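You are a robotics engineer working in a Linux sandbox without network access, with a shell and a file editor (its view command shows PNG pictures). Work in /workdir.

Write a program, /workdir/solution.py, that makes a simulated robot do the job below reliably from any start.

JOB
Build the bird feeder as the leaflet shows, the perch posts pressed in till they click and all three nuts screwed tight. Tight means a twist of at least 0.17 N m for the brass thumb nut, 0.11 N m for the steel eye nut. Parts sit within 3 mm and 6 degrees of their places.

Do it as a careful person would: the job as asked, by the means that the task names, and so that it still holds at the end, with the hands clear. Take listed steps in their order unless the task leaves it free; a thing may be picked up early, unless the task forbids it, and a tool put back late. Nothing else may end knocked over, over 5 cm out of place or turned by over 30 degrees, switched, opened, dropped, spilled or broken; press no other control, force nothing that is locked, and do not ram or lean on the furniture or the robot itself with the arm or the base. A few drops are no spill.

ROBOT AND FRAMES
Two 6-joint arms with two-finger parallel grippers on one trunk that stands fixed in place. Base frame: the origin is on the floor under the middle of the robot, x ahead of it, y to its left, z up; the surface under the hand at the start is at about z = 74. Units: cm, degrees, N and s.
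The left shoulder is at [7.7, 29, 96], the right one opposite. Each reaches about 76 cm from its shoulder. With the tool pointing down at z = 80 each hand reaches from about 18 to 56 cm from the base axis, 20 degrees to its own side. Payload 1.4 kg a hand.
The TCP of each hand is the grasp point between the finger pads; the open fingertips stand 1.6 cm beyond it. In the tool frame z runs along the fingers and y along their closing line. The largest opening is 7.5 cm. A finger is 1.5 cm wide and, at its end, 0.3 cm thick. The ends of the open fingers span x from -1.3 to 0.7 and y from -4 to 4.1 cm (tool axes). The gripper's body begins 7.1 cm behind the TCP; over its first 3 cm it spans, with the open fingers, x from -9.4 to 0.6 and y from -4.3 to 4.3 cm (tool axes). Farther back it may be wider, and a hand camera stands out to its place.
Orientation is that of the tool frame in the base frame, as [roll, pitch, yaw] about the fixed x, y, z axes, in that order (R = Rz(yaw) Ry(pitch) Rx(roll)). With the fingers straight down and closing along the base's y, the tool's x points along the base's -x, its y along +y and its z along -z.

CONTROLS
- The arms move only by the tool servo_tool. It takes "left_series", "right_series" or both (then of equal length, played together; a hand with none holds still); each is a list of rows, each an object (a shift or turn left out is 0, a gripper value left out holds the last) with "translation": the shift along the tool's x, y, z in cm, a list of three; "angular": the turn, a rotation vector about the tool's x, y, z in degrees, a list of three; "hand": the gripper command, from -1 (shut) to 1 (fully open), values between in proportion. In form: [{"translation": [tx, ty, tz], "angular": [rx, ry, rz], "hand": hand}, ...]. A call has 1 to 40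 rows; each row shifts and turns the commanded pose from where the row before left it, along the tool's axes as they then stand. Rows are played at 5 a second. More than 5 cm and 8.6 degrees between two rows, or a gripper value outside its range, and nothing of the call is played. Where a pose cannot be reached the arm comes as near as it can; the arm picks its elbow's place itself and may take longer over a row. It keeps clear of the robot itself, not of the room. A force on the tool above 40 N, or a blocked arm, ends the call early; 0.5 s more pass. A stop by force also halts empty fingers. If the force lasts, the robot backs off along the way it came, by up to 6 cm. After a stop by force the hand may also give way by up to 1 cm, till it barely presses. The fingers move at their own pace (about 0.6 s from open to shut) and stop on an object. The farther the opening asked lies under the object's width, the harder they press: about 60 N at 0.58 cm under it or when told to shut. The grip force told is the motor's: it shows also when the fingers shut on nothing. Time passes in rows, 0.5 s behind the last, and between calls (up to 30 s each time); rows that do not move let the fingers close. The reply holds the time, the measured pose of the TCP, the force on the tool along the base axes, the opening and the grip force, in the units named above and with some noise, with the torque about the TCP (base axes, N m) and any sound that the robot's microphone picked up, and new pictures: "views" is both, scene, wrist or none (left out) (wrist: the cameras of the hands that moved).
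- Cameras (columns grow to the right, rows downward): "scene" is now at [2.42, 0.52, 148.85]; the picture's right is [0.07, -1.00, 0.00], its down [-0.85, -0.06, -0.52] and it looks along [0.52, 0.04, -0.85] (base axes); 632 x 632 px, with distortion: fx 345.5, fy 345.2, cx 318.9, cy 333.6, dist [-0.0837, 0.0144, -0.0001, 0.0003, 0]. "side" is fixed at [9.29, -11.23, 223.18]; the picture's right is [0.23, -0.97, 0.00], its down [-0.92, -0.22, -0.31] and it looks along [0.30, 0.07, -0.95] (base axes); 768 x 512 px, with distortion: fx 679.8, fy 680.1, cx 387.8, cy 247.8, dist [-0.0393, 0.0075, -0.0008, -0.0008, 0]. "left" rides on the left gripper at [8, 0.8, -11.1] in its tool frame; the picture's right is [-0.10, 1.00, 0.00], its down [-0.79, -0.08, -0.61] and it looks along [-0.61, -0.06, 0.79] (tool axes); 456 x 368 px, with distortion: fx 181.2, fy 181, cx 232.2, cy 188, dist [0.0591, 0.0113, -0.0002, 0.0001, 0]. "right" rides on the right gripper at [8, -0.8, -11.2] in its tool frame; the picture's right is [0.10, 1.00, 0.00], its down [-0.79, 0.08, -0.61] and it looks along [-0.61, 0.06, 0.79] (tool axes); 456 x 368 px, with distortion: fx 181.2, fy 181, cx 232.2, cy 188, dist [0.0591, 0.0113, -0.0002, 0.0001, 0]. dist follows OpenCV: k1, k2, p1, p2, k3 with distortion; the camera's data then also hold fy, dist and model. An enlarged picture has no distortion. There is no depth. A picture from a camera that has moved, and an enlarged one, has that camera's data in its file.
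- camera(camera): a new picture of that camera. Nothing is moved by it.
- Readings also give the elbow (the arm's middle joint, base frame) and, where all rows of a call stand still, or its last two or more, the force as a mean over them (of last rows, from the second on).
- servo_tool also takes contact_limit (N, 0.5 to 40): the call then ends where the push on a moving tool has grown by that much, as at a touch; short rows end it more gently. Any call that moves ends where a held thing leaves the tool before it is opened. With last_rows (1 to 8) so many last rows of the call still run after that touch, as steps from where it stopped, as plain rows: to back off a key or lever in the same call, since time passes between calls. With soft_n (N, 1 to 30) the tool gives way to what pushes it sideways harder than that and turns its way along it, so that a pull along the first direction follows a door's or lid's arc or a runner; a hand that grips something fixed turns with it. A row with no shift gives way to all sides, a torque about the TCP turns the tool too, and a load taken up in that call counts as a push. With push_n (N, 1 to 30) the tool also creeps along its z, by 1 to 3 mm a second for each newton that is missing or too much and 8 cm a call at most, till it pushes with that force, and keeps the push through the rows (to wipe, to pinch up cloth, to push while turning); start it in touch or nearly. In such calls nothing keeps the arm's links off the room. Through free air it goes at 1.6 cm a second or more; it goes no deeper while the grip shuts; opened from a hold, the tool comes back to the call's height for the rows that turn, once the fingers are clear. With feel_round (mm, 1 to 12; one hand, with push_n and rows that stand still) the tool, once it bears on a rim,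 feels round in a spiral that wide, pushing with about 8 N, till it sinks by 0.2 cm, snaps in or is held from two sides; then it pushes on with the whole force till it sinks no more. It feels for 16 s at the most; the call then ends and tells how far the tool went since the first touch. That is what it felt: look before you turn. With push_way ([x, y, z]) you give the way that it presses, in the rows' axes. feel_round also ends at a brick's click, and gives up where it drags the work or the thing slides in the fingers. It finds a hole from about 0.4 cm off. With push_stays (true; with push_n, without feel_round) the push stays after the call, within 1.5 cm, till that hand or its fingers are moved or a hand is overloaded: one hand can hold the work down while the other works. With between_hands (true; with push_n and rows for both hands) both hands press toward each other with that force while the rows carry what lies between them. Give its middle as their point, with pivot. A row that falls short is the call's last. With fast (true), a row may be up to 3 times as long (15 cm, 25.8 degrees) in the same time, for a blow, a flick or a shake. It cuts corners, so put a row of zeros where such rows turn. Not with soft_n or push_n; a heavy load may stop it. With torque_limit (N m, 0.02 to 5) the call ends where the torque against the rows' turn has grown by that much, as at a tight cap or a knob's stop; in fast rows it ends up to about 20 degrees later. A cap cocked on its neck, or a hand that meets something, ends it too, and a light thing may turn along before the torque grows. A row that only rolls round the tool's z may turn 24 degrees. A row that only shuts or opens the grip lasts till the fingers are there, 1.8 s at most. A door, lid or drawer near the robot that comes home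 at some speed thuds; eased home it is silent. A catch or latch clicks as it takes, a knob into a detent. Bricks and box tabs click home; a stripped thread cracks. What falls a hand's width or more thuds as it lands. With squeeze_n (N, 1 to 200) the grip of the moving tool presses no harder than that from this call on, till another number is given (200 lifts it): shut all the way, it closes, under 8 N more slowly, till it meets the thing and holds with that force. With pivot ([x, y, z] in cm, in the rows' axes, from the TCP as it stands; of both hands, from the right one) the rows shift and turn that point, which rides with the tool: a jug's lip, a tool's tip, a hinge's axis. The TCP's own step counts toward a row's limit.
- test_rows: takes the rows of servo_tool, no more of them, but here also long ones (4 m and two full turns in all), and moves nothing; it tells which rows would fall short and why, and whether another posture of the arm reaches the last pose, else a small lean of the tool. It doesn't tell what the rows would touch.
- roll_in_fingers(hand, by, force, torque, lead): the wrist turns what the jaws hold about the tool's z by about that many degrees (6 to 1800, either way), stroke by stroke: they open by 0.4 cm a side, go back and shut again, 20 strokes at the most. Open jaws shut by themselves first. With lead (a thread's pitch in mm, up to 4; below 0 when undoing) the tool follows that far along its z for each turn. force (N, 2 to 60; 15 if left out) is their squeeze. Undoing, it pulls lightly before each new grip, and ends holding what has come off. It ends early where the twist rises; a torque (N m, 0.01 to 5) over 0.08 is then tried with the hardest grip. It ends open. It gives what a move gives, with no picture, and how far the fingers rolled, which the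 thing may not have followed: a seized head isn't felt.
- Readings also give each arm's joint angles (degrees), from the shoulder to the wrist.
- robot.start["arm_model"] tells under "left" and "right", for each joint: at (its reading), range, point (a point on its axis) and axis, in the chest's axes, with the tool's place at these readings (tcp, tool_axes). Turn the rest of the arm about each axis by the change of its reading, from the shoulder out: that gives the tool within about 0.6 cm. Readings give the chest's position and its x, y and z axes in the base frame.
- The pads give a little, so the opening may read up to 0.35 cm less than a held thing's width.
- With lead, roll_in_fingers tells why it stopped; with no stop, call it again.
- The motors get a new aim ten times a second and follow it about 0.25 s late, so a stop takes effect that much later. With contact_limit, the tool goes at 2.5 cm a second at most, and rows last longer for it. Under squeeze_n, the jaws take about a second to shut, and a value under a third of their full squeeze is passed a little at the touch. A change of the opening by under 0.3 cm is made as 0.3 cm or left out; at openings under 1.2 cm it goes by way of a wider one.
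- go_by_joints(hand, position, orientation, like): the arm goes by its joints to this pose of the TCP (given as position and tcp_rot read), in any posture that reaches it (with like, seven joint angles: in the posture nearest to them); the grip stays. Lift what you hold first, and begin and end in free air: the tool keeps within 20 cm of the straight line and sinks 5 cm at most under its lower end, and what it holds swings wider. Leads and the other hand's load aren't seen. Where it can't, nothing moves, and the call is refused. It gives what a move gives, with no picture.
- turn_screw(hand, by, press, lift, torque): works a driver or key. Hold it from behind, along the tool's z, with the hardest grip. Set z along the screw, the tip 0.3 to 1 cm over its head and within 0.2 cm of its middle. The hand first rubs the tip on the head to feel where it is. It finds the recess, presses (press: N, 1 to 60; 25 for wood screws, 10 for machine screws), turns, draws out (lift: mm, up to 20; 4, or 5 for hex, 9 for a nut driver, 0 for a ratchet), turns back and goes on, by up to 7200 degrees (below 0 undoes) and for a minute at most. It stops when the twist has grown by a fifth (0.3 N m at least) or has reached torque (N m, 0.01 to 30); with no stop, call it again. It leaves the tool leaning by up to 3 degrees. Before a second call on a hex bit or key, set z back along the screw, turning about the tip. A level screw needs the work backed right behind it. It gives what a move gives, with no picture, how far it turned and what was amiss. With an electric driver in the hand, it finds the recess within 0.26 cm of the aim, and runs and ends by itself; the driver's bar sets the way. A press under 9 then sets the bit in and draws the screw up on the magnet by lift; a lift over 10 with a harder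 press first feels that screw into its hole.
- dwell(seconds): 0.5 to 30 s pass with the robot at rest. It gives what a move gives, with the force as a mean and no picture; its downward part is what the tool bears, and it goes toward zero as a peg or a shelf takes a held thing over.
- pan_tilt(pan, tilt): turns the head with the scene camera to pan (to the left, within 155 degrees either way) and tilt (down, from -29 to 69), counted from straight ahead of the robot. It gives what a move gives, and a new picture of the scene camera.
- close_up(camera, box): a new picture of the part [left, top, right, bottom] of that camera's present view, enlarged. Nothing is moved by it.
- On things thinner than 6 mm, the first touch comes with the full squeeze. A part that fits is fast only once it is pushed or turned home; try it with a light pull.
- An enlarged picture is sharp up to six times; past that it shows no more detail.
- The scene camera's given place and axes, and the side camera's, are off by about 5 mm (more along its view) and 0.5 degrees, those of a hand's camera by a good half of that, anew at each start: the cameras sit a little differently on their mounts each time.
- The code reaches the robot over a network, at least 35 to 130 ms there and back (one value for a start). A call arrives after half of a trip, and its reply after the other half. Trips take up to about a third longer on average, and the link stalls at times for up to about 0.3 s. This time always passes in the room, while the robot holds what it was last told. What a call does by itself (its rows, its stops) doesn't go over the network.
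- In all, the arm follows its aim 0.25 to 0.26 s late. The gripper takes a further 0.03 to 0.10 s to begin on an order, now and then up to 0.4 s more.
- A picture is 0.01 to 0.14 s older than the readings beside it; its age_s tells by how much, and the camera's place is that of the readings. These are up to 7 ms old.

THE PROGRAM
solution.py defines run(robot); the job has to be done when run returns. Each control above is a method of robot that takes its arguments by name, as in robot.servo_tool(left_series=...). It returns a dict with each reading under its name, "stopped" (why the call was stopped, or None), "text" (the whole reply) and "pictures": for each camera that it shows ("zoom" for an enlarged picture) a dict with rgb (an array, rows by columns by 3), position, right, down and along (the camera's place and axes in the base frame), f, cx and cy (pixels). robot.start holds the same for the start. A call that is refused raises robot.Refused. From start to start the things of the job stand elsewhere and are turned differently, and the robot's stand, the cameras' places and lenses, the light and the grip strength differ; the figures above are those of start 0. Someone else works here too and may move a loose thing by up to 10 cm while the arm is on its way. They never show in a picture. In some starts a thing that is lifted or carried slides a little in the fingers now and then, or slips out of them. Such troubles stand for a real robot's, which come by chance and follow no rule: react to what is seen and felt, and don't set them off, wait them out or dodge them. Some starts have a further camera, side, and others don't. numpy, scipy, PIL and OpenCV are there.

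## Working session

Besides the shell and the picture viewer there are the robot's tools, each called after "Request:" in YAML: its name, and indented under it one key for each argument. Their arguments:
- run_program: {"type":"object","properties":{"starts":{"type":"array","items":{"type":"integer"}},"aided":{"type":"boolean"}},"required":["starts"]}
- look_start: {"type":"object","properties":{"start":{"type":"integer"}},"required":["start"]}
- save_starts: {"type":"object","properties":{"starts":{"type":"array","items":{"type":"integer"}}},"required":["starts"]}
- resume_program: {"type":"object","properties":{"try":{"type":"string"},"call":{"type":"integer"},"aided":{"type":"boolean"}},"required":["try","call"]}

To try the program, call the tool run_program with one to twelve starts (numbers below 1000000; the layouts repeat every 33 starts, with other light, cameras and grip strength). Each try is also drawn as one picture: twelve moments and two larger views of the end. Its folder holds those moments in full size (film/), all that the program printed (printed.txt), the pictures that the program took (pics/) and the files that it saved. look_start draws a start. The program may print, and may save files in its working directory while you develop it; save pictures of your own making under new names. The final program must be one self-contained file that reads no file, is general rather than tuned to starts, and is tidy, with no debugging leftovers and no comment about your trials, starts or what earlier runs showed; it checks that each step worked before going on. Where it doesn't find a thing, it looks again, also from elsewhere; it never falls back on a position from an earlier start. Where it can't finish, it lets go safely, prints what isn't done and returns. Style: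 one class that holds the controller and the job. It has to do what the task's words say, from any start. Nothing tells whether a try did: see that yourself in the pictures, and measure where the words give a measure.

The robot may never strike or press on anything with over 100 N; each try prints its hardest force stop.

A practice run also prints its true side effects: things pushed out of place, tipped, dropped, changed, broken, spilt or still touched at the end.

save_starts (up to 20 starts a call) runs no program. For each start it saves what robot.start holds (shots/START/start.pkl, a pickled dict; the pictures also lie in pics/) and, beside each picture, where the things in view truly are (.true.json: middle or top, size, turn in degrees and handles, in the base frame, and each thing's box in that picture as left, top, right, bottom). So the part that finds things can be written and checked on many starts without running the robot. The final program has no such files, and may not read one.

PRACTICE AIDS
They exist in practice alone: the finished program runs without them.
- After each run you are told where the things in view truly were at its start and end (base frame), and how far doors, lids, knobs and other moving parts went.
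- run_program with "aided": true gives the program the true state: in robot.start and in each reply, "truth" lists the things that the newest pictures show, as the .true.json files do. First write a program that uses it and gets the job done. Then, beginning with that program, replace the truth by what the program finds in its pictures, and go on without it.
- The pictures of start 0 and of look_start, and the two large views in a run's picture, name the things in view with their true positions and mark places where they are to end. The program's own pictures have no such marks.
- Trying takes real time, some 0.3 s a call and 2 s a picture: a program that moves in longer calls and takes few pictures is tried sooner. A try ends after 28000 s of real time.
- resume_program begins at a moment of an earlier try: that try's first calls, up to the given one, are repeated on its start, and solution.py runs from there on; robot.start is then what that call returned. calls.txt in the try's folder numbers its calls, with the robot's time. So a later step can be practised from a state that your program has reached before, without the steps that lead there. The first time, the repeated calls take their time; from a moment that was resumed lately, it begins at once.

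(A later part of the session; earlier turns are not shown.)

```bash
cd /workdir && cat src/45_choose.py src/40_plan.py
```

```text
    # ------------------------------------------------------------ choosing hand, grip and place

    def reach_cost(self, hand, T, lifts, least):
        """How awkward many tool poses are, with the same ones raised; infinite if the joints have less room than `least`."""
        room = np.min([joint_room(self.angles_for(hand, raised(T, z))) for z in lifts], 0)
        return np.where(room > least, np.maximum(14 - room, 0) ** 2 / 60 + 1.6 * (1 + T[..., 2, 2]), np.inf)

    def crowding_cost(self, hand, T, widths, obstacles, lifts):
        """How tight it is at many tool poses and above them; infinite where the arm has no room."""
        cost = np.zeros(len(T))
        for z in lifts:
            i = np.flatnonzero(cost < np.inf)
            if len(i):
                fingers, body = self.clearances(hand, raised(T[i], z), widths[i], obstacles)
                tight = np.maximum(1.6 - body, 0) ** 2 + 4 * np.maximum(0.13 - fingers, 0)
                cost[i] = np.where((fingers > 0.04) & (body > 0.35), np.maximum(cost[i], tight), np.inf)
        return cost

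    def stances(self, hand, T, widths, obstacles, lifts, extra=0.0, room=3):
        """Tool poses to choose from, a row for each grasp.  Their crowding is worked out only when needed."""
        return dict(hand=hand, poses=T, widths=np.broadcast_to(widths, T.shape[:2]), obstacles=obstacles, lifts=lifts,
                    cost=self.reach_cost(hand, T, (0, lifts[-1]), room) + extra, checked=np.zeros(T.shape[:2], bool))

    def cheapest(self, costs, stages, limit=np.inf):
        """The least cost, under a limit, of a grasp with one of its stances at each stage; gives it with
        the grasp's row and the stances' columns, or None."""
        while len(costs):
            total = costs + sum(stage['cost'].min(1) for stage in stages)
            best = np.argsort(total)[:min(60, np.count_nonzero(total < limit))]
            if not len(best):
                break
            columns = [stage['cost'][best].argmin(1) for stage in stages]
            for stage, column in zip(stages, columns):
                fresh = ~stage['checked'][best, column]
                if fresh[0]:
                    i = best[fresh], column[fresh]
                    stage['cost'][i] += self.crowding_cost(stage['hand'], stage['poses'][i], stage['widths'][i],
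                                                           stage['obstacles'], stage['lifts'])
                    stage['checked'][i] = True
                    break
            else:
                return total[best[0]], best[0], [column[0] for column in columns]
        return None

    def free_places(self, name):
        """The places on the floor that a part of this kind may still go to."""
        taken = [self.seat[n] for n in self.seat if kind(n) == kind(name)]
        return [T for T in PLACES[kind(name)].poses if all(apart(T, other)[0] > 1 for other in taken)]

    def fitting_goal(self, name):
        """The poses in which a part may be put into the feeder."""
        _, keep_above, rises, _ = PLACES[kind(name)]
        tips = [shift(0, 0, 0.17) @ turn(0, a) for a in (5, -5)] if name == 'wedge' else [np.eye(4)]
        turns = alike('thumb' if kind(name) in NUTS else name)
        poses = np.concatenate([self.pose('floor') @ T @ tip @ turns for T in self.free_places(name) for tip in tips])
        return dict(fits=True, poses=poses, plane=(UP, keep_above), extra=0.0,
                    lifts=(0, 1.5, max(4, rises[0] / 2), max(4, rises[0] + 1.5)))

    def leaving(self, name, hand, G, widths, goal, lenient=False):
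        """The stances in which a hand may let go of a part at a goal."""
        T = goal['poses'][None] @ G[:, None]
        extra = goal['extra'] + (6 if goal['fits'] else 1) * np.maximum(T[..., 2, :3] @ SIGHT + 0.68, 0)
        if goal['fits']:    # a stretched arm has no reach to spare and no fine control
            extra += 0.0025 * np.maximum(58 - np.nan_to_num(self.angles_for(hand, raised(T, goal['lifts'][-1]))[..., 2]), 0) ** 2
        if goal['fits'] and kind(name) in NUTS:    # the first stroke has to be made with the same grip
            stroke = 15 * run_lengths((joint_room(self.angles_for(hand, T)) > 4).reshape(len(G), -1, 24)).reshape(extra.shape)
            lean = np.arccos(np.clip(-T[..., 2, 2], -1, 1)) / DEG
            fine = (stroke > 100) & (lean < 32) if lenient else (stroke > 120) & (lean < 27)
            extra += np.where(fine, 0.01 * np.maximum(210 - stroke, 0) + 0.04 * lean, np.inf)
        return self.stances(hand, T, np.maximum(widths + 0.45, 1.25)[:, None], self.obstacles([name]), goal['lifts'], extra, 0.5 if lenient else 3)

    def placing_costs(self, name):
        """For each hand, the least cost of putting a part into the feeder, however it has to lie for that."""
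        goal = self.fitting_goal(name)
        G, widths, costs = grasps(name, [goal['plane']] + [ground_under(rests(name)[0], 0)] * (kind(name) not in ('eye', 'post')))
        return {hand: (self.cheapest(costs, [self.leaving(name, hand, G, widths, goal)]) or [np.inf])[0] for hand in SIDE}

    def best_move(self, name, source, goal, slant=False, limit=np.inf):
        """The best way to take a part from a pose to a goal, or None.  The goal keeps what holds for all
        sources of one attitude."""
        attitude = tuple(np.round(source[2], 1))
        if attitude not in goal:
            G, widths, costs = grasps(name, [bed_of(name, source), goal['plane']])
            costs = costs + 0.5 * self.setbacks * self.rng.random(len(G))
            goal[attitude] = G, widths, costs, [self.leaving(name, hand, G, widths, goal) for hand in SIDE if len(G)]
        G, widths, costs, ends = goal[attitude]
        best = None
        for end in ends:
            usable = np.flatnonzero(costs + end['cost'].min(1) < limit)
            if not len(usable):
                continue
            T, openings, extra = self.approaches(name, source, G[usable], widths[usable], slant)
            start = self.stances(end['hand'], T, openings, end['obstacles'] + self.solids_at(name, source), (0, 1.5, 4), extra)
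            some = some_rows(end, usable)
            found = self.cheapest(costs[usable], [start, some], limit)
            end['cost'][usable], end['checked'][usable] = some['cost'], some['checked']
            if found:
                limit, g, (s, t) = found
                best = dict(name=name, hand=end['hand'], cost=limit, grasp=G[usable[g]], width=widths[usable[g]], goal=goal,
                            reach=inv(source) @ T[g, s], opening=openings[g, s], target=goal['poses'][t])
        return best

    def best_hold(self, name, choices, obstacles, slant=False, way=None, hands=SIDE):
        """The best of some grasps (poses, widths, costs) to take hold of a thing where it is, and perhaps
        to drag it some way; or None."""
        G, widths, costs = choices
        source, best = self.pose(name), None
        T, openings, extra = self.approaches(name, source, G, widths, slant)
        costs, each = (costs[:, None] + extra).ravel() + 0.5 * self.setbacks * self.rng.random(extra.size), T.shape[1]
        T, openings = T.reshape(-1, 1, 4, 4), openings.reshape(-1, 1)
        for hand in hands if len(G) else ():
            stages = [self.stances(hand, T, openings, obstacles, (0, 1.5, 4))]
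            if way is not None:
                stages.append(self.stances(hand, shift(*way) @ T, openings, self.obstacles(self.group(name)), (0, 4)))
            found = self.cheapest(costs, stages, best['cost'] if best else np.inf)
            if found:
                cost, k, _ = found
                best = dict(name=name, hand=hand, cost=cost, grasp=G[k // each], width=widths[k // each],
                            reach=inv(source) @ T[k, 0], opening=openings[k, 0])
        return best

    def best_relay(self, name, giver, grasp, width):
        """The best way to pass a part, which one hand has at some grasp, to the other hand, so that it can be put
        into the feeder; or None."""
        hand, goal, obstacles = OTHER[giver], self.fitting_goal(name), self.obstacles([name])
        G, widths, costs = map(np.concatenate, zip(*[grasps(name, [goal['plane']], pads) for pads in (PAD, PAD[2:], PAD[5:])]))
        for opening, back in itertools.product((width, width + 0.8), (0, 3)):
            fingers, body = gripper_gaps(hand, ALOFT @ G @ shift(0, 0, -back), widths + 1.1, gripper_obstacles(giver, ALOFT @ grasp, opening))
            costs = np.where((body > 1.5) & (fingers > 0.3), costs + 2 * np.maximum(0.6 - fingers, 0), np.inf)
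        for g in np.flatnonzero(costs < np.inf):
            view = inv(G[g] @ shift(0, 0, -1) @ self.value[hand + ' eye'])
            unseen = hidden(apply(view, self.shape(name)['points']), moved_solids(view @ grasp, gripper_solids(width))).mean()
            costs[g] += 3 * unseen if unseen < 0.5 else np.inf
        end = self.leaving(name, hand, G, widths, goal)
        usable = [g for g in np.argsort(costs + end['cost'].min(1))[:30] if costs[g] + end['cost'][g].min() < np.inf]
        if not usable:
            return None
        T, extra = self.meetings(giver, name, grasp, width, obstacles)
        start = self.stances(hand, (T @ inv(grasp))[None] @ G[usable, None], widths[usable, None] + 1.1, obstacles, (0, 4), extra)
        for _ in range(40):
            found = self.cheapest(costs[usable], [start, some_rows(end, usable)])
            if not found:
                break
            cost, g, (m, _) = found
            other = arm_obstacles(giver, self.links_at(giver, T[m]), width) + self.solids_at(name, T[m] @ inv(grasp))
            fingers, body = self.clearances(hand, np.array([raised(start['poses'][g, m], z) for z in (0, 1.5, 4)]), widths[usable[g]] + 1.1, other)
            if fingers.min() > 0.25 and body.min() > 1.4:
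                return dict(name=name, hand=hand, cost=cost, grasp=G[usable[g]], width=widths[usable[g]], goal=goal,
                            reach=G[usable[g]], opening=min(widths[usable[g]] + 1.1, 7.5), meeting=T[m])
            start['cost'][:, m] = np.inf
        return None

    def meetings(self, hand, name, grasp, width, obstacles):
        """Tool poses in which a hand may hold out a part, with their costs; low ones are better."""
        T = np.tile(np.eye(4), (12000, 1, 1))
        T[:, :3, :3] = Rotation.from_quat(self.rng.normal(size=(len(T), 4))).as_matrix()
        T[:, :3, 3] = self.rng.triangular((24, -25, 78), (32, 0, 78), (50, 25, 104), (len(T), 3))
        T = T[joint_room(self.angles_for(hand, T @ shift(0, 0, -4))) > 3]
        room = joint_room(self.angles_for(hand, T))
        T, room = T[room > 8][:1000], room[room > 8][:1000]
        gap = np.minimum(*self.clearances(hand, T, width, obstacles, apply(inv(grasp), self.shape(name)['corners'])))
        return T, np.where(gap > 2.5, 0.2 * (T[:, 2, 3] - 78) + 0.12 * np.maximum(31 - T[:, 0, 3], 0) + np.maximum(20 - room, 0) ** 2 / 150, np.inf)

    def relayed_move(self, name, giver):
        """The best way for a hand to take up a part that has to be turned over by passing it to the other hand; or None."""
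        G, widths, costs = grasps(name, [bed_of(name, self.pose(name))])
        for slant in (False,) * 5 + (True,) * 2:
            hold = self.best_hold(name, (G, widths, costs), self.obstacles(), slant, hands=[giver])
            onward = hold and self.best_relay(name, giver, hold['grasp'], hold['width'])
            if onward:
                return dict(hold, cost=hold['cost'] + 0.3 * onward['cost'], goal=onward['goal'], relayed=True)
            if hold:
                costs = np.where([self.differ(g, hold['grasp']) for g in G], costs, np.inf)
        return None

    def group(self, name):
        """A thing with all that it stands in and all that stands in that."""
        root = self.parent[name] or name
        return [n for n in self.things if root in (n, self.parent[n])]

    def approaches(self, name, source, G, widths, slant):
        """Tool poses that lead to some grasps of a thing, square to them or, with `slant`, also askew."""
        skews, tips = [0], [0]
        if slant and (self.parent[name] or name in STANDS.values() or name == 'floor'):
            tips = [0, 3, -3, 6, -6]
        elif slant:
            skews, tips = [0] if kind(name) in NUTS else [0, 15, -15, 30, -30, 45, -45], [0, 8, -8, 15, -15, 24, -24]
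        top = apply(source, self.shape(name)['corners'])[:, 2].max()
        return slanted(source @ G, widths, top - 0.5 * (kind(name) in ('post', 'eye')) - 0.2, skews, tips)

    def footprint(self, name, T):
        return cv2.convexHull(apply(T, self.shape(name)['corners'])[:, :2].astype(np.float32))

    def room_map(self, skip, lanes=(), blind=True):
        """For each square centimetre (x, y + 100), how far it lies from things, lanes, the head's
        blind spots and the table's rim."""
        free = np.zeros((120, 200), np.uint8)
        cv2.fillConvexPoly(free, np.round(self.table[..., ::-1] + [100, 0]).astype(np.int32), 1)
        free = cv2.dilate(free, np.ones((3, 3), np.uint8))
        points, unseen = self.table_points()
        x, y = points[unseen & blind, :2].astype(int).T
        free[x, y + 100] = 0
        for outline in [self.footprint(n, self.pose(n)) for n in self.things if n not in skip] + list(lanes):
            cv2.fillConvexPoly(free, np.round(outline[..., ::-1] + [100, 0]).astype(np.int32), 0)
        return cv2.distanceTransform(free, cv2.DIST_L2, 5) - 0.5

    def room_at(self, room, name, T):
        x, y = np.round(apply(T, self.shape(name)['edges'][::3, :3])[:, :2] + [0, 100]).astype(int).T
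        return room[np.clip(x, 0, 119), np.clip(y, 0, 199)].min()

    def free_spots(self, room, name, count):
        """Well spread places on the table with room round them, those within easy reach first."""
        grid = np.array(list(itertools.product(range(25, 70), range(-48, 49))))
        spare = room[grid[:, 0], grid[:, 1] + 100] - min(self.shape(name)['size'][:2]) / 2
        far = np.hypot(grid[:, 0] - 6, np.abs(grid[:, 1]) - 30)
        spots = []
        for k in np.argsort(0.05 * np.linalg.norm(grid - [30, 0], axis=1) + 0.3 * np.maximum(far - 46, 0) - np.minimum(spare, 4)):
            if spare[k] > 1 and len(spots) < count and all(np.linalg.norm(grid[k] - p) > 7 for p in spots):
                spots.append(grid[k])
        return spots

    def table_goal(self, name, rest, onward=None, hands=SIDE, lanes=()):
        """Free poses on the table for a part, each with the cost of taking it on to a further goal.  Where that
        cannot be done, those within easy reach of one of some hands are the better."""
        room, poses, extra = self.room_map([name], lanes), [], []
        standing = tilt(rest) < 5
        for (x, y), yaw in itertools.product(self.free_spots(room, name, 14), range(0, self.shape(name)['headings'] if standing else 360, 20)):
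            T = shift(x, y, TABLE) @ turn(2, yaw) @ rest
            spare = self.room_at(room, name, T)
            if spare > 1:
                move = onward and self.best_move(name, T, onward, limit=min(extra, default=5) + 3)
                poses += list(T @ alike(name)) if standing else [T]
                far = min(np.hypot(x - 6, y - 30 * SIDE[hand]) for hand in hands)
                cost = move['cost'] if move else DEAD_END + 0.3 * max(far - 42, 0) + 0.3 * max(3 - spare, 0) + 0.3 * self.rng.random()
                extra += [cost] * (len(poses) - len(extra))
        return self.resting_goal(poses or [shift(999, 0, TABLE) @ rest], extra or [DEAD_END])

    def resting_goal(self, poses, extra):
        return dict(fits=False, poses=np.array(poses), extra=np.array(extra), lifts=(0, 1.5, 4), plane=ground_under(poses[0]))

    def move_to(self, name, goal, limit=np.inf):
        """The best way to take a part from where it is to a goal, askew only if that helps much."""
        move = self.best_move(name, self.pose(name), goal, False, limit)
        if not move or (goal['fits'] and move['cost'] > 4):
            move = self.best_move(name, self.pose(name), goal, True, move['cost'] if move else limit) or move
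        return move

    def plan(self, name):
        """The best next move for a part: into the feeder, or to a place from where that can be done."""
        fitting = self.fitting_goal(name)
        move = self.move_to(name, fitting, DEAD_END)
        if (move and move['cost'] < 5) or kind(name) == 'pane' or not self.can_take(name):
            return move
        costs = self.placing_costs(name)
        hands = [hand for hand in sorted(SIDE, key=costs.get) if costs[hand] < min(costs.values()) + 3] or list(SIDE)
        if tilt(self.pose(name)) > 20 and kind(name) != 'post':
            hands = [OTHER[hand] for hand in hands]
            for relayed in filter(None, (self.relayed_move(name, hand) for hand in hands)):
                if relayed['cost'] < (move['cost'] if move else DEAD_END):
                    return relayed
        for goal in self.stopovers(name, fitting, hands):
            move = self.move_to(name, goal, move['cost'] - 1.5 if move else np.inf) or move
            if move:
                break
        return move

    def stopovers(self, name, fitting, hands):
        """Goals on the table from which a part may get on into the feeder, the most promising first."""
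        first, *others = self.ways_to_rest(name)
        laid = self.table_goal(name, first, fitting, hands)
        if kind(name) == 'post' and (laid['extra'].min() > 6 or tilt(self.pose(name)) < 20):
            stood = self.table_goal(name, rests(name)[1], fitting, hands)
            yield stood
            laid = self.table_goal(name, first, stood, hands)
        yield laid
        for rest in others:
            yield self.table_goal(name, rest, fitting, hands)

    def ways_to_rest(self, name):
        """The poses in which a part may be put on the table: as it was laid out, else those nearest to its present attitude."""
        first, *others = rests(name)
        return [first] + sorted(others, key=lambda T: -T[2, 2] * self.pose(name)[2, 2] - np.abs(T[2, :2] * self.pose(name)[2, :2]).sum())[:2]

    def can_take(self, name, skip=(), more=()):
        """The best hold on a part where it lies, with some things left out and some obstacles added."""
        choices = grasps(name, [bed_of(name, self.pose(name))])
        return self.best_hold(name, choices, self.obstacles(skip) + list(more), True)

    # ------------------------------------------------------------ keeping clear

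    def obstacles(self, skip=(), arm=None):
        """The robot's trunk, the things and perhaps an arm."""
        found = list(map(box_obstacle, ROBOT_BOXES))
        sunk = any(self.parent[n] == 'floor' and lies_sunk(n, self.pose(n)) for n in self.loose_parts())
        for name in self.things:
            if name not in skip:
                found += self.solids_at(name, shift(0, 0, -0.7 * (sunk and name == 'floor')) @ self.pose(name))
        return found + (arm_obstacles(arm, self.true_links(arm), self.width[arm]) if arm else [])

    def solids_at(self, name, T):
        corners = apply(T, self.shape(name)['bounds'])
        return list(zip(corners.min(1), corners.max(1), moved_solids(T, self.shape(name)['solids'])))

    def links_at(self, hand, T):
        base = self.value[hand + ' base']
        return [base @ F for F in links(hand, np.nan_to_num(joint_angles(hand, inv(base) @ T)))]

    def clearances(self, hand, T, width, obstacles, load=None):
        """The least gaps, up to 3 cm, at many tool poses: of the fingers with their load (points in the
        tool frame), and of the rest of the arm."""
        F, (fingers, body) = self.links_at(hand, T), gripper_gaps(hand, T, width, obstacles)
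        near = T[:, 0, 3] < 32
        if near.any():    # the robot keeps clear of its own plate by the readings
            read = ALOFT @ links(hand, np.nan_to_num(self.angles_for(hand, T[near])))[-1]
            to_fingers, to_body = gripper_gaps(hand, read, np.broadcast_to(width, len(T))[near], [box_obstacle(apply(ALOFT, PLATE))])
            fingers[near] = np.minimum(fingers[near], np.where(to_fingers < 3, to_fingers - 0.4, 3))
            body[near] = np.minimum(body[near], to_body)
        if load is not None:
            fingers = np.minimum(fingers, gaps(carried(T, load), np.zeros(len(load)), obstacles))
        arm = np.concatenate([carried(F[link], balls) for link, balls in ARM_BALLS.items()], 1)
        balls = np.vstack([CARRIAGE_BALLS, MOTOR_BALLS[hand]])
        own = (carried(T, balls) - F[1][:, None, :3, 3]) @ F[1][:, :3, :3]
        own[..., 2] -= np.clip(own[..., 2], 0, 26.4)
        to_upper_arm = (np.linalg.norm(own, axis=2) - balls[:, 3]).min(1) - 5.4
        return fingers, np.min([body, gaps(arm, np.vstack(list(ARM_BALLS.values()))[:, 3], obstacles), to_upper_arm], 0)

    def tools_at(self, hand, Q):
        """True tool poses for many sets of readings, with the present sag."""
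        return self.value[hand + ' base'] @ links(hand, Q + self.joint_errors(hand, self.angles[hand]))[-1]

    def leeway(self, hand, Q, ends, width, obstacles, load, margin):
        """For many sets of readings on a way between two ends: the gaps, and by how much they exceed what is
        needed.  That is some margin, but less near an end that is tight itself."""
        Q = np.vstack([ends, Q])
        T, room, out = self.tools_at(hand, Q), joint_room(Q), wrist_reach(Q)
        fine = (room > min(2, room[:2].min() - 0.1)) & (out > min(12, out[:2].min() - 0.1))
        gap = np.full(len(Q), -9.0)
        gap[fine] = np.minimum(*self.clearances(hand, T[fine], width, obstacles, load))
        away = np.linalg.norm(T[:, None, :3, 3] - T[:2, :3, 3], axis=2)
        return gap[2:], (gap - np.minimum(margin, (gap[:2] - 0.15 + 0.15 * away).min(1)))[2:]

    def route(self, hand, start, goal, width, obstacles, load=None, margin=1.5):
        """Joint readings to pass on a free way between two postures, or None."""
        def free_part(a, b):
            """How far along the way from a to b it is free."""
            Q = np.linspace(a, b, 2 + int(np.abs((b - a) * SWEEP).sum() / 1.5))
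            blocked = np.flatnonzero(self.leeway(hand, Q, [start, goal], width, obstacles, load, margin)[1] < 0)
            return 1.0 if not len(blocked) else max(0, blocked[0] - 2) / (len(Q) - 1)

        if free_part(start, goal) == 1:
            return [goal]
        trees = [[(start, None)], [(goal, None)]]
        for k in range(300):
            aim = start + (goal - start) * self.rng.random() + self.rng.normal(0, 8 + k / 4, 6) * [1, 1, 1, 1, 0.7, 1]
            aim += [0, -12, -4, 8, 0, 0]
            tips = []
            for tree in trees[::1 if k % 2 else -1]:
                near = min(tree, key=lambda node: np.abs((node[0] - aim) * SWEEP).sum())
                part = free_part(near[0], aim)
                if part == 0:
                    break
                aim = near[0] + part * (aim - near[0])
                tree.append((aim, near))
                tips.append(tree[-1])
            if len(tips) == 2 and part == 1:
                first, second = (list(branch(tip)) for tip in tips[::1 if k % 2 else -1])
                return shortened(first[::-1] + second[1:], lambda a, b: free_part(a, b) == 1, self.rng)[1:]
        return None

    def low_route(self, hand, start, goal, width, obstacles, load):
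        """Like route, but it keeps a load low and away from the table's rim, where a fall does least harm."""
        first, last = self.tools_at(hand, np.array([start, goal]))[:, :3, 3]
        count = 3 + int(max(np.linalg.norm((last - first)[:2]) / 2, np.abs(goal - start).max() / 9))
        climb = int(round((last - first)[2] / 2))
        across, levels = range(-7, 8), range(min(climb, 0), max(climb, 0) + 8)
        T = np.tile(self.tools_at(hand, np.linspace(start, goal, count))[:, None], (1, len(across) * len(levels), 1, 1))
        offsets = box((0,), across, levels) @ turn(2, heading(last - first))[:3, :3].T
        T[..., :3, 3] = np.linspace(first, last - 2 * climb * UP, count)[:, None] + 2 * offsets
        T, grid = T.reshape(-1, 4, 4), (count, len(across), len(levels))
        Q = np.nan_to_num(self.angles_for(hand, T @ self.value[hand + ' local']))
        ends = [np.ravel_multi_index((i, 7, levels.index(k)), grid) for i, k in ((0, 0), (count - 1, climb))]
        Q[ends] = start, goal
        gap, spare = self.leeway(hand, Q, [start, goal], width, obstacles, load, 1.8)
        risk = 0.25 * (T[:, 2, 3] - min(first[2], last[2])) + 0.2 * np.maximum(31 - T[:, 0, 3], 0) + 0.2 * np.maximum(np.abs(T[:, 1, 3]) - 44, 0)
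        cost = np.where(spare >= 0, 1 + risk + 3 * (3 - gap) ** 2, np.inf)
        for _ in range(6):
            path = cheapest_path(cost.reshape(grid), *ends)
            if path is None:
                break
            between = np.linspace(Q[path[:-1]], Q[path[1:]], 3, endpoint=False, axis=1)
            spare = self.leeway(hand, between.reshape(-1, 6), [start, goal], width, obstacles, load, 1.6)[1].reshape(-1, 3).min(1)
            if spare.min() > -0.15:
                return list(Q[path[1:]])
            cost[[k for k in path[1:][spare <= -0.15] if k not in ends]] = np.inf
        return None
```

```bash
cd /workdir && cat src/50_move.py
```

```text
    # ------------------------------------------------------------ travelling

    def go(self, hand, goal, opening=None, again=True):
        """Takes an arm through free air to some joint readings; with a load it goes low and slowly."""
        self.anchor(hand)
        name = self.held(hand)
        load = None if name is None else apply(self.value[name], self.shape(name)['points'])
        skip = [n for n in self.things if name and name in (n, self.parent[n])]
        trip = hand, self.angles[hand], goal, max(self.width[hand], opening or 0), self.obstacles(skip, OTHER[hand]), load
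        passing = name and self.low_route(*trip)
        self.note('route', name, passing)
        for margin in (2.8, 2.2, 1.6, 1.2, 0.8):
            passing = passing or self.route(*trip, margin)
        if not passing:
            raise Trouble(f'the {hand} arm finds no free way')
        self.insist(self.play({hand: self.joint_way(hand, passing, 2.6 if name else 4.7)}, opening))
        if again and self.astray(hand):
            self.go(hand, goal, opening, False)

    def astray(self, hand):
        """Whether a hand in free air is farther from its command than the soft joints explain."""
        far, turned = apart(self.command[hand], self.reading[hand])
        return far > 1.2 or turned > 1.6

    def anchor(self, hand):
        """Rows count from the commanded pose, which a stop shifts unseen; a move by joints sets it anew."""
        if hand in self.adrift or self.astray(hand):
            self.adrift.discard(hand)
            self.command[hand] = T = self.reading[hand]
            with contextlib.suppress(Trouble):
                self.call('go_by_joints', hand=hand, position=T[:3, 3].tolist(), like=self.reply[hand + '_joint angles'],
                          orientation=Rotation.from_matrix(T[:3, :3]).as_euler('xyz', degrees=True).tolist())

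    def insist(self, trouble):
        if trouble:
            raise Trouble(trouble)

    def travel(self, hand, T, opening=None):
        goal = self.angles_for(hand, T)
        if joint_room(goal) < 0:
            raise Trouble(f'the {hand} arm cannot reach a pose')
        self.go(hand, goal, opening)

    def park(self, hand):
        if np.abs(self.angles[hand] - PARK).max() > 3:
            self.go(hand, PARK)

    def hover(self, hand, T, heights, opening=None):
        """Travels to the first of some heights above a pose that is within reach."""
        height = next((z for z in heights if joint_room(self.angles_for(hand, raised(T, z))) > 2), heights[-1])
        self.travel(hand, raised(T, height), opening)

    def grip(self, hand, opening, force=None):
        """Opens or shuts the fingers with the arm at rest."""
        self.play({hand: [self.command[hand]]}, opening, **({} if force is None else dict(squeeze_n=force)))

    def nudge(self, hand, T, length=2.0, gain=1.0, **options):
        """Moves the tool toward the true pose T by adding a share of what is missing to the present command."""
        aim = self.command[hand] @ step(gain * delta(self.reading[hand], self.commanded(hand, T)))
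        return self.play({hand: straight(self.command[hand], aim, length, 5)}, **options)

    def slide(self, hand, way, length, **options):
        """Shifts the tool by a vector of the room, in rows of some length."""
        return self.nudge(hand, shift(*way) @ self.pose(hand), length, **options)

    def lift(self, hand, height=4.0):
        """Raises the tool by some height, or as much of it as the arm can.  If a heavy thing comes along, the
        hand sets it back and lets go."""
        start, name = self.command[hand], self.held(hand)
        for z in np.linspace(height, 0.5, 12):
            q = self.angles_for(hand, shift(0, 0, z) @ self.pose(hand))
            if np.all((q > JOINT_LOW) & (q < JOINT_HIGH)) and q[2] > min(STRETCHED, self.angles[hand][2]):
                stopped = self.slide(hand, z * UP, 1.0)
                self.insist(stopped != OUT_OF_REACH and stopped)
                break
        if self.reply[hand + '_force'][2] < -5.5:
            self.play({hand: straight(self.command[hand], start, 1.0)})
            if name:
                self.let_go(hand, 'floor' if self.over_floor(name, self.pose(name)) else None)
            raise Trouble(f'something hangs on the {hand} hand')

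    def home_in(self, hand, goal, tolerance, tries=4):
        """Nudges the tool to the true pose goal() until it is near enough."""
        for _ in range(tries):
            far, turned = apart(self.pose(hand), goal())
            if far + 0.05 * turned < tolerance:
                break
            self.insist(self.nudge(hand, goal(), gain=0.7))

    # ------------------------------------------------------------ handling parts

    def make_sure(self, hand, name, planned):
        """Checks that a thing that a hand is about to take is still near the pose that was planned with."""
        seen = [self.inspect(hand, name)]
        if not seen[0]:
            seen.append(self.inspect('scene', name))
        if False in seen and True not in seen:
            if name not in self.seat and name not in HOLLOW and not self.carrier(name):
                self.forget(name)
            raise Trouble(f'{name} is not where it was')
        middle = self.shape(name)['middle']
        if np.linalg.norm(apply(self.pose(name), middle) - apply(planned, middle)) > 1.5:
            raise Trouble(f'{name} has been moved')

    def close_on(self, move):
        """Brings the open fingers round a thing, by sight, and shuts them."""
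        hand, name, width, planned = move['hand'], move['name'], move['width'], self.pose(move['name'])

        def tool(height=0.0):
            return raised(self.pose(name) @ move['reach'], height)

        if not self.carrier(name):
            self.park(OTHER[hand])
        wider = np.minimum(move['opening'] + np.array([1.2, 0.5, 0]) * (name not in HOLLOW), 7.5)
        fingers, body = self.clearances(hand, np.array([tool()] * 3), wider, self.obstacles((), OTHER[hand]))
        self.hover(hand, tool(), (6, 5, 4), wider[np.argmax((fingers > fingers[2] - 0.02) & (body > min(body[2], 1.5) - 0.02))])
        self.look_around(hand)
        self.make_sure(hand, name, planned)
        self.insist(self.glide(hand, tool(1.8)))
        self.make_sure(hand, name, planned)
        self.home_in(hand, lambda: tool(1.8), 0.22, 2)
        back = (tool(1) - tool())[:3, 3]
        free = back @ self.reply[hand + '_force']
        self.insist(self.slide(hand, tool(0.08)[:3, 3] - self.pose(hand)[:3, 3], 0.3))
        self.inspect(hand, name)
        for _ in range(2):
            if back @ self.reply[hand + '_force'] > free + 5:
                self.insist(self.slide(hand, 0.25 * back, 0.3))
                break
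            self.home_in(hand, tool, 0.18, 1)
        self.note('before closing', np.round(delta(self.pose(hand), tool()), 2), self.reply[hand + '_force'])
        for left in (2, 1, 0):
            self.grip(hand, 0, SQUEEZE.get(kind(name), 45))
            self.note('closed', self.width[hand], width)
            if self.width[hand] < width + 0.1 or not left:
                break
            self.grip(hand, self.width[hand] + 0.6)
        if self.width[hand] < 0.55 * width - 0.1:
            raise Trouble(f'the fingers missed {name}')
        self.pinch[hand] = self.width[hand]

    def pick(self, move):
        """Takes a part from where it lies, or out of the other hand."""
        hand, name, giver = move['hand'], move['name'], self.carrier(move['name'])
        self.close_on(move)
        self.take_hold(hand, name, move['grasp'], apart(move['grasp'], move['reach'])[1], -0.45 < self.width[hand] - move['width'] < 0.1)
        if giver:
            self.grip(giver, max(self.width[giver] + 0.8, 1.25))
            self.insist(self.glide(giver, self.pose(giver) @ shift(0, 0, -4), 1.0))
            self.park(giver)
        else:
            self.lift_out(hand)
        if self.inspect(hand, name) is False and not self.inspect('scene', name):
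            raise Trouble(f'{name} sits badly in the fingers')
        self.note('in hand', np.round(delta(move['grasp'], inv(self.value[name])) * [1, 1, 1, 57, 57, 57], 2))

    def hand_over(self, giver):
        """Passes a part to the other hand, which takes it as the feeder needs it."""
        name = self.held(giver)
        move = self.best_relay(name, giver, inv(self.value[name]), self.width[giver])
        if not move:
            raise Trouble(f'{name} sits badly in the fingers')
        self.note('relay', round(move['cost'], 1), move['width'], move['meeting'][:3, 2:].T, move['grasp'][:3, 2:].T)
        self.travel(giver, move['meeting'])
        self.inspect(giver, name)
        self.pick(move)

    def lift_out(self, hand):
        """Raises a hand, so far that what it holds comes clear of any rod or groove.  What holds fast there is left."""
        name = self.held(hand)
        place = self.guide(name, -1.5, 3)
        if place is None:
            return self.lift(hand)
        if not self.holds_fast(hand):
            self.lift(hand, max(PLACES[kind(name)].rises[0] + 1.5 - self.offsets(name, place)[1].min(), 4))
            if self.guide(name, 0, 3) is None:
                return None
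        self.leave_in(hand, place)
        self.lift(hand)
        raise Trouble(f'{name} holds fast')

    def holds_fast(self, hand):
        """Tries with a light pull whether what a hand holds is fast."""
        start, low = self.command[hand], self.pose(hand)[2, 3]
        for _ in range(6):
            self.slide(hand, 0.25 * UP, 0.13)
            self.note('pulled', round(self.pose(hand)[2, 3] - low, 2), self.reply[hand + '_force'])
            if self.reply[hand + '_force'][2] < -6:
                self.play({hand: straight(self.command[hand], start, 0.3)})
                return True
            if self.pose(hand)[2, 3] > low + 0.6:
                break
        return False

    def leave_in(self, hand, place):
        """Lets go of a part that holds fast at its place; a post or nut then only needs fastening."""
        name = self.held(hand)
        if kind(name) not in FASTENED:
            return self.let_go(hand, 'floor')
        height = np.clip(self.offsets(name, place)[1][0], 0, PLACES[kind(name)].rises[0] - 0.2)
        self.seat[name] = place = shift(*place[:3, 3]) @ turn(2, heading((inv(self.pose('floor')) @ self.pose(name))[:2, 0]))
        self.enter(name, shift(0, 0, height) @ self.followed(name, place), spread((0.04, 0.04, 0.1), (0.4, 0.4, 4)), 'floor')
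        return self.grip(hand, WRENCH[kind(name)][0] if kind(name) in NUTS else 3.0)

    def take_hold(self, hand, name, grasp, slant, square):
        """Tells the filter that the fingers have shut on a thing, which centres and mostly squares it."""
        self.attach(name, hand)
        A, pitch = adjoint(grasp), (1 if kind(name) == 'thumb' else 5) + slant
        self.loosen(name, A @ spread((0.05 + slant / 60, 0.5, 0.04 + slant / 100), (5 + slant, pitch / 6, 8 + slant)) @ A.T)
        across = [1, 3, 5]

        def linearise():
            held = self.value[name] @ grasp
            return (adjoint(inv(grasp)) @ self.rates(name, hand))[across], delta(held, np.eye(4))[across]

        self.update(*linearise(), (spread(0.03, 0.6) if square else spread(0.2, 20))[across][:, across], 3, linearise)

    def let_go(self, hand, parent):
        name = self.held(hand)
        self.grip(hand, max(self.width[hand] + 0.5, 1.25))
        self.attach(name, parent)
        self.loosen(name, spread((0.1, 0.1, 0.2), 1.5 if self.guide(name) is None else 0.6))

    def destination(self, hand, goal):
        """The best of a goal's poses for a part as it now sits in the fingers, or None."""
        name = self.held(hand)
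        for height in (0.35, 0.1):
            higher = dict(goal, poses=shift(0, 0, height) @ goal['poses'])
            found = self.cheapest(np.zeros(1), [self.leaving(name, hand, inv(self.value[name])[None], np.array([self.width[hand]]), higher, True)])
            if found:
                return goal['poses'][found[2][0]]
        return None

    def lay(self, name, rest, near):
        """Tells the filter that a thing lies on the table as in the pose `rest`, close to another pose."""
        middle, R = self.shape(name)['middle'], near[:3, :3] @ rest[:3, :3].T
        T = turn(2, heading((R[0, 0] + R[1, 1], R[1, 0] - R[0, 1]))) @ rest
        T[:2, 3] += (apply(near, middle) - apply(T, middle))[:2]
        self.enter(name, T, level_spread(T, middle, 0.4, 6))

    def put_down(self, hand, T):
        name = self.held(hand)

        def tool(height=0.0):
            return shift(0, 0, height) @ T @ inv(self.value[name])

        self.hover(hand, tool(), (4, 3, 2))
        self.look_around(hand)
        self.inspect(hand, name)
        self.insist(self.glide(hand, tool(0.5)))
        self.home_in(hand, lambda: tool(0.5), 0.25, 2)
        self.insist(self.slide(hand, (tool(-0.12)[2, 3] - self.pose(hand)[2, 3]) * UP, 0.15))
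        self.note('put', np.round(delta(self.pose(name), T), 2), self.reply[hand + '_force'])
        self.let_go(hand, None)
        self.grip(hand, min(self.width[hand] + 0.7, 7.5))
        self.lay(name, T, self.pose(name))
        self.lift(hand)
        self.make_sure(hand, name, self.pose(name))

    def carry_out(self, move):
        self.pick(move)
        if move.get('relayed'):
            self.hand_over(move['hand'])
        self.deliver(move['name'], move['goal'])

    def deliver(self, name, goal):
        hand = self.carrier(name)
        target = self.destination(hand, goal)
        if target is None:
            raise Trouble(f'{name} sits badly in the fingers')
        (self.fit_in if goal['fits'] else self.put_down)(hand, target)
```

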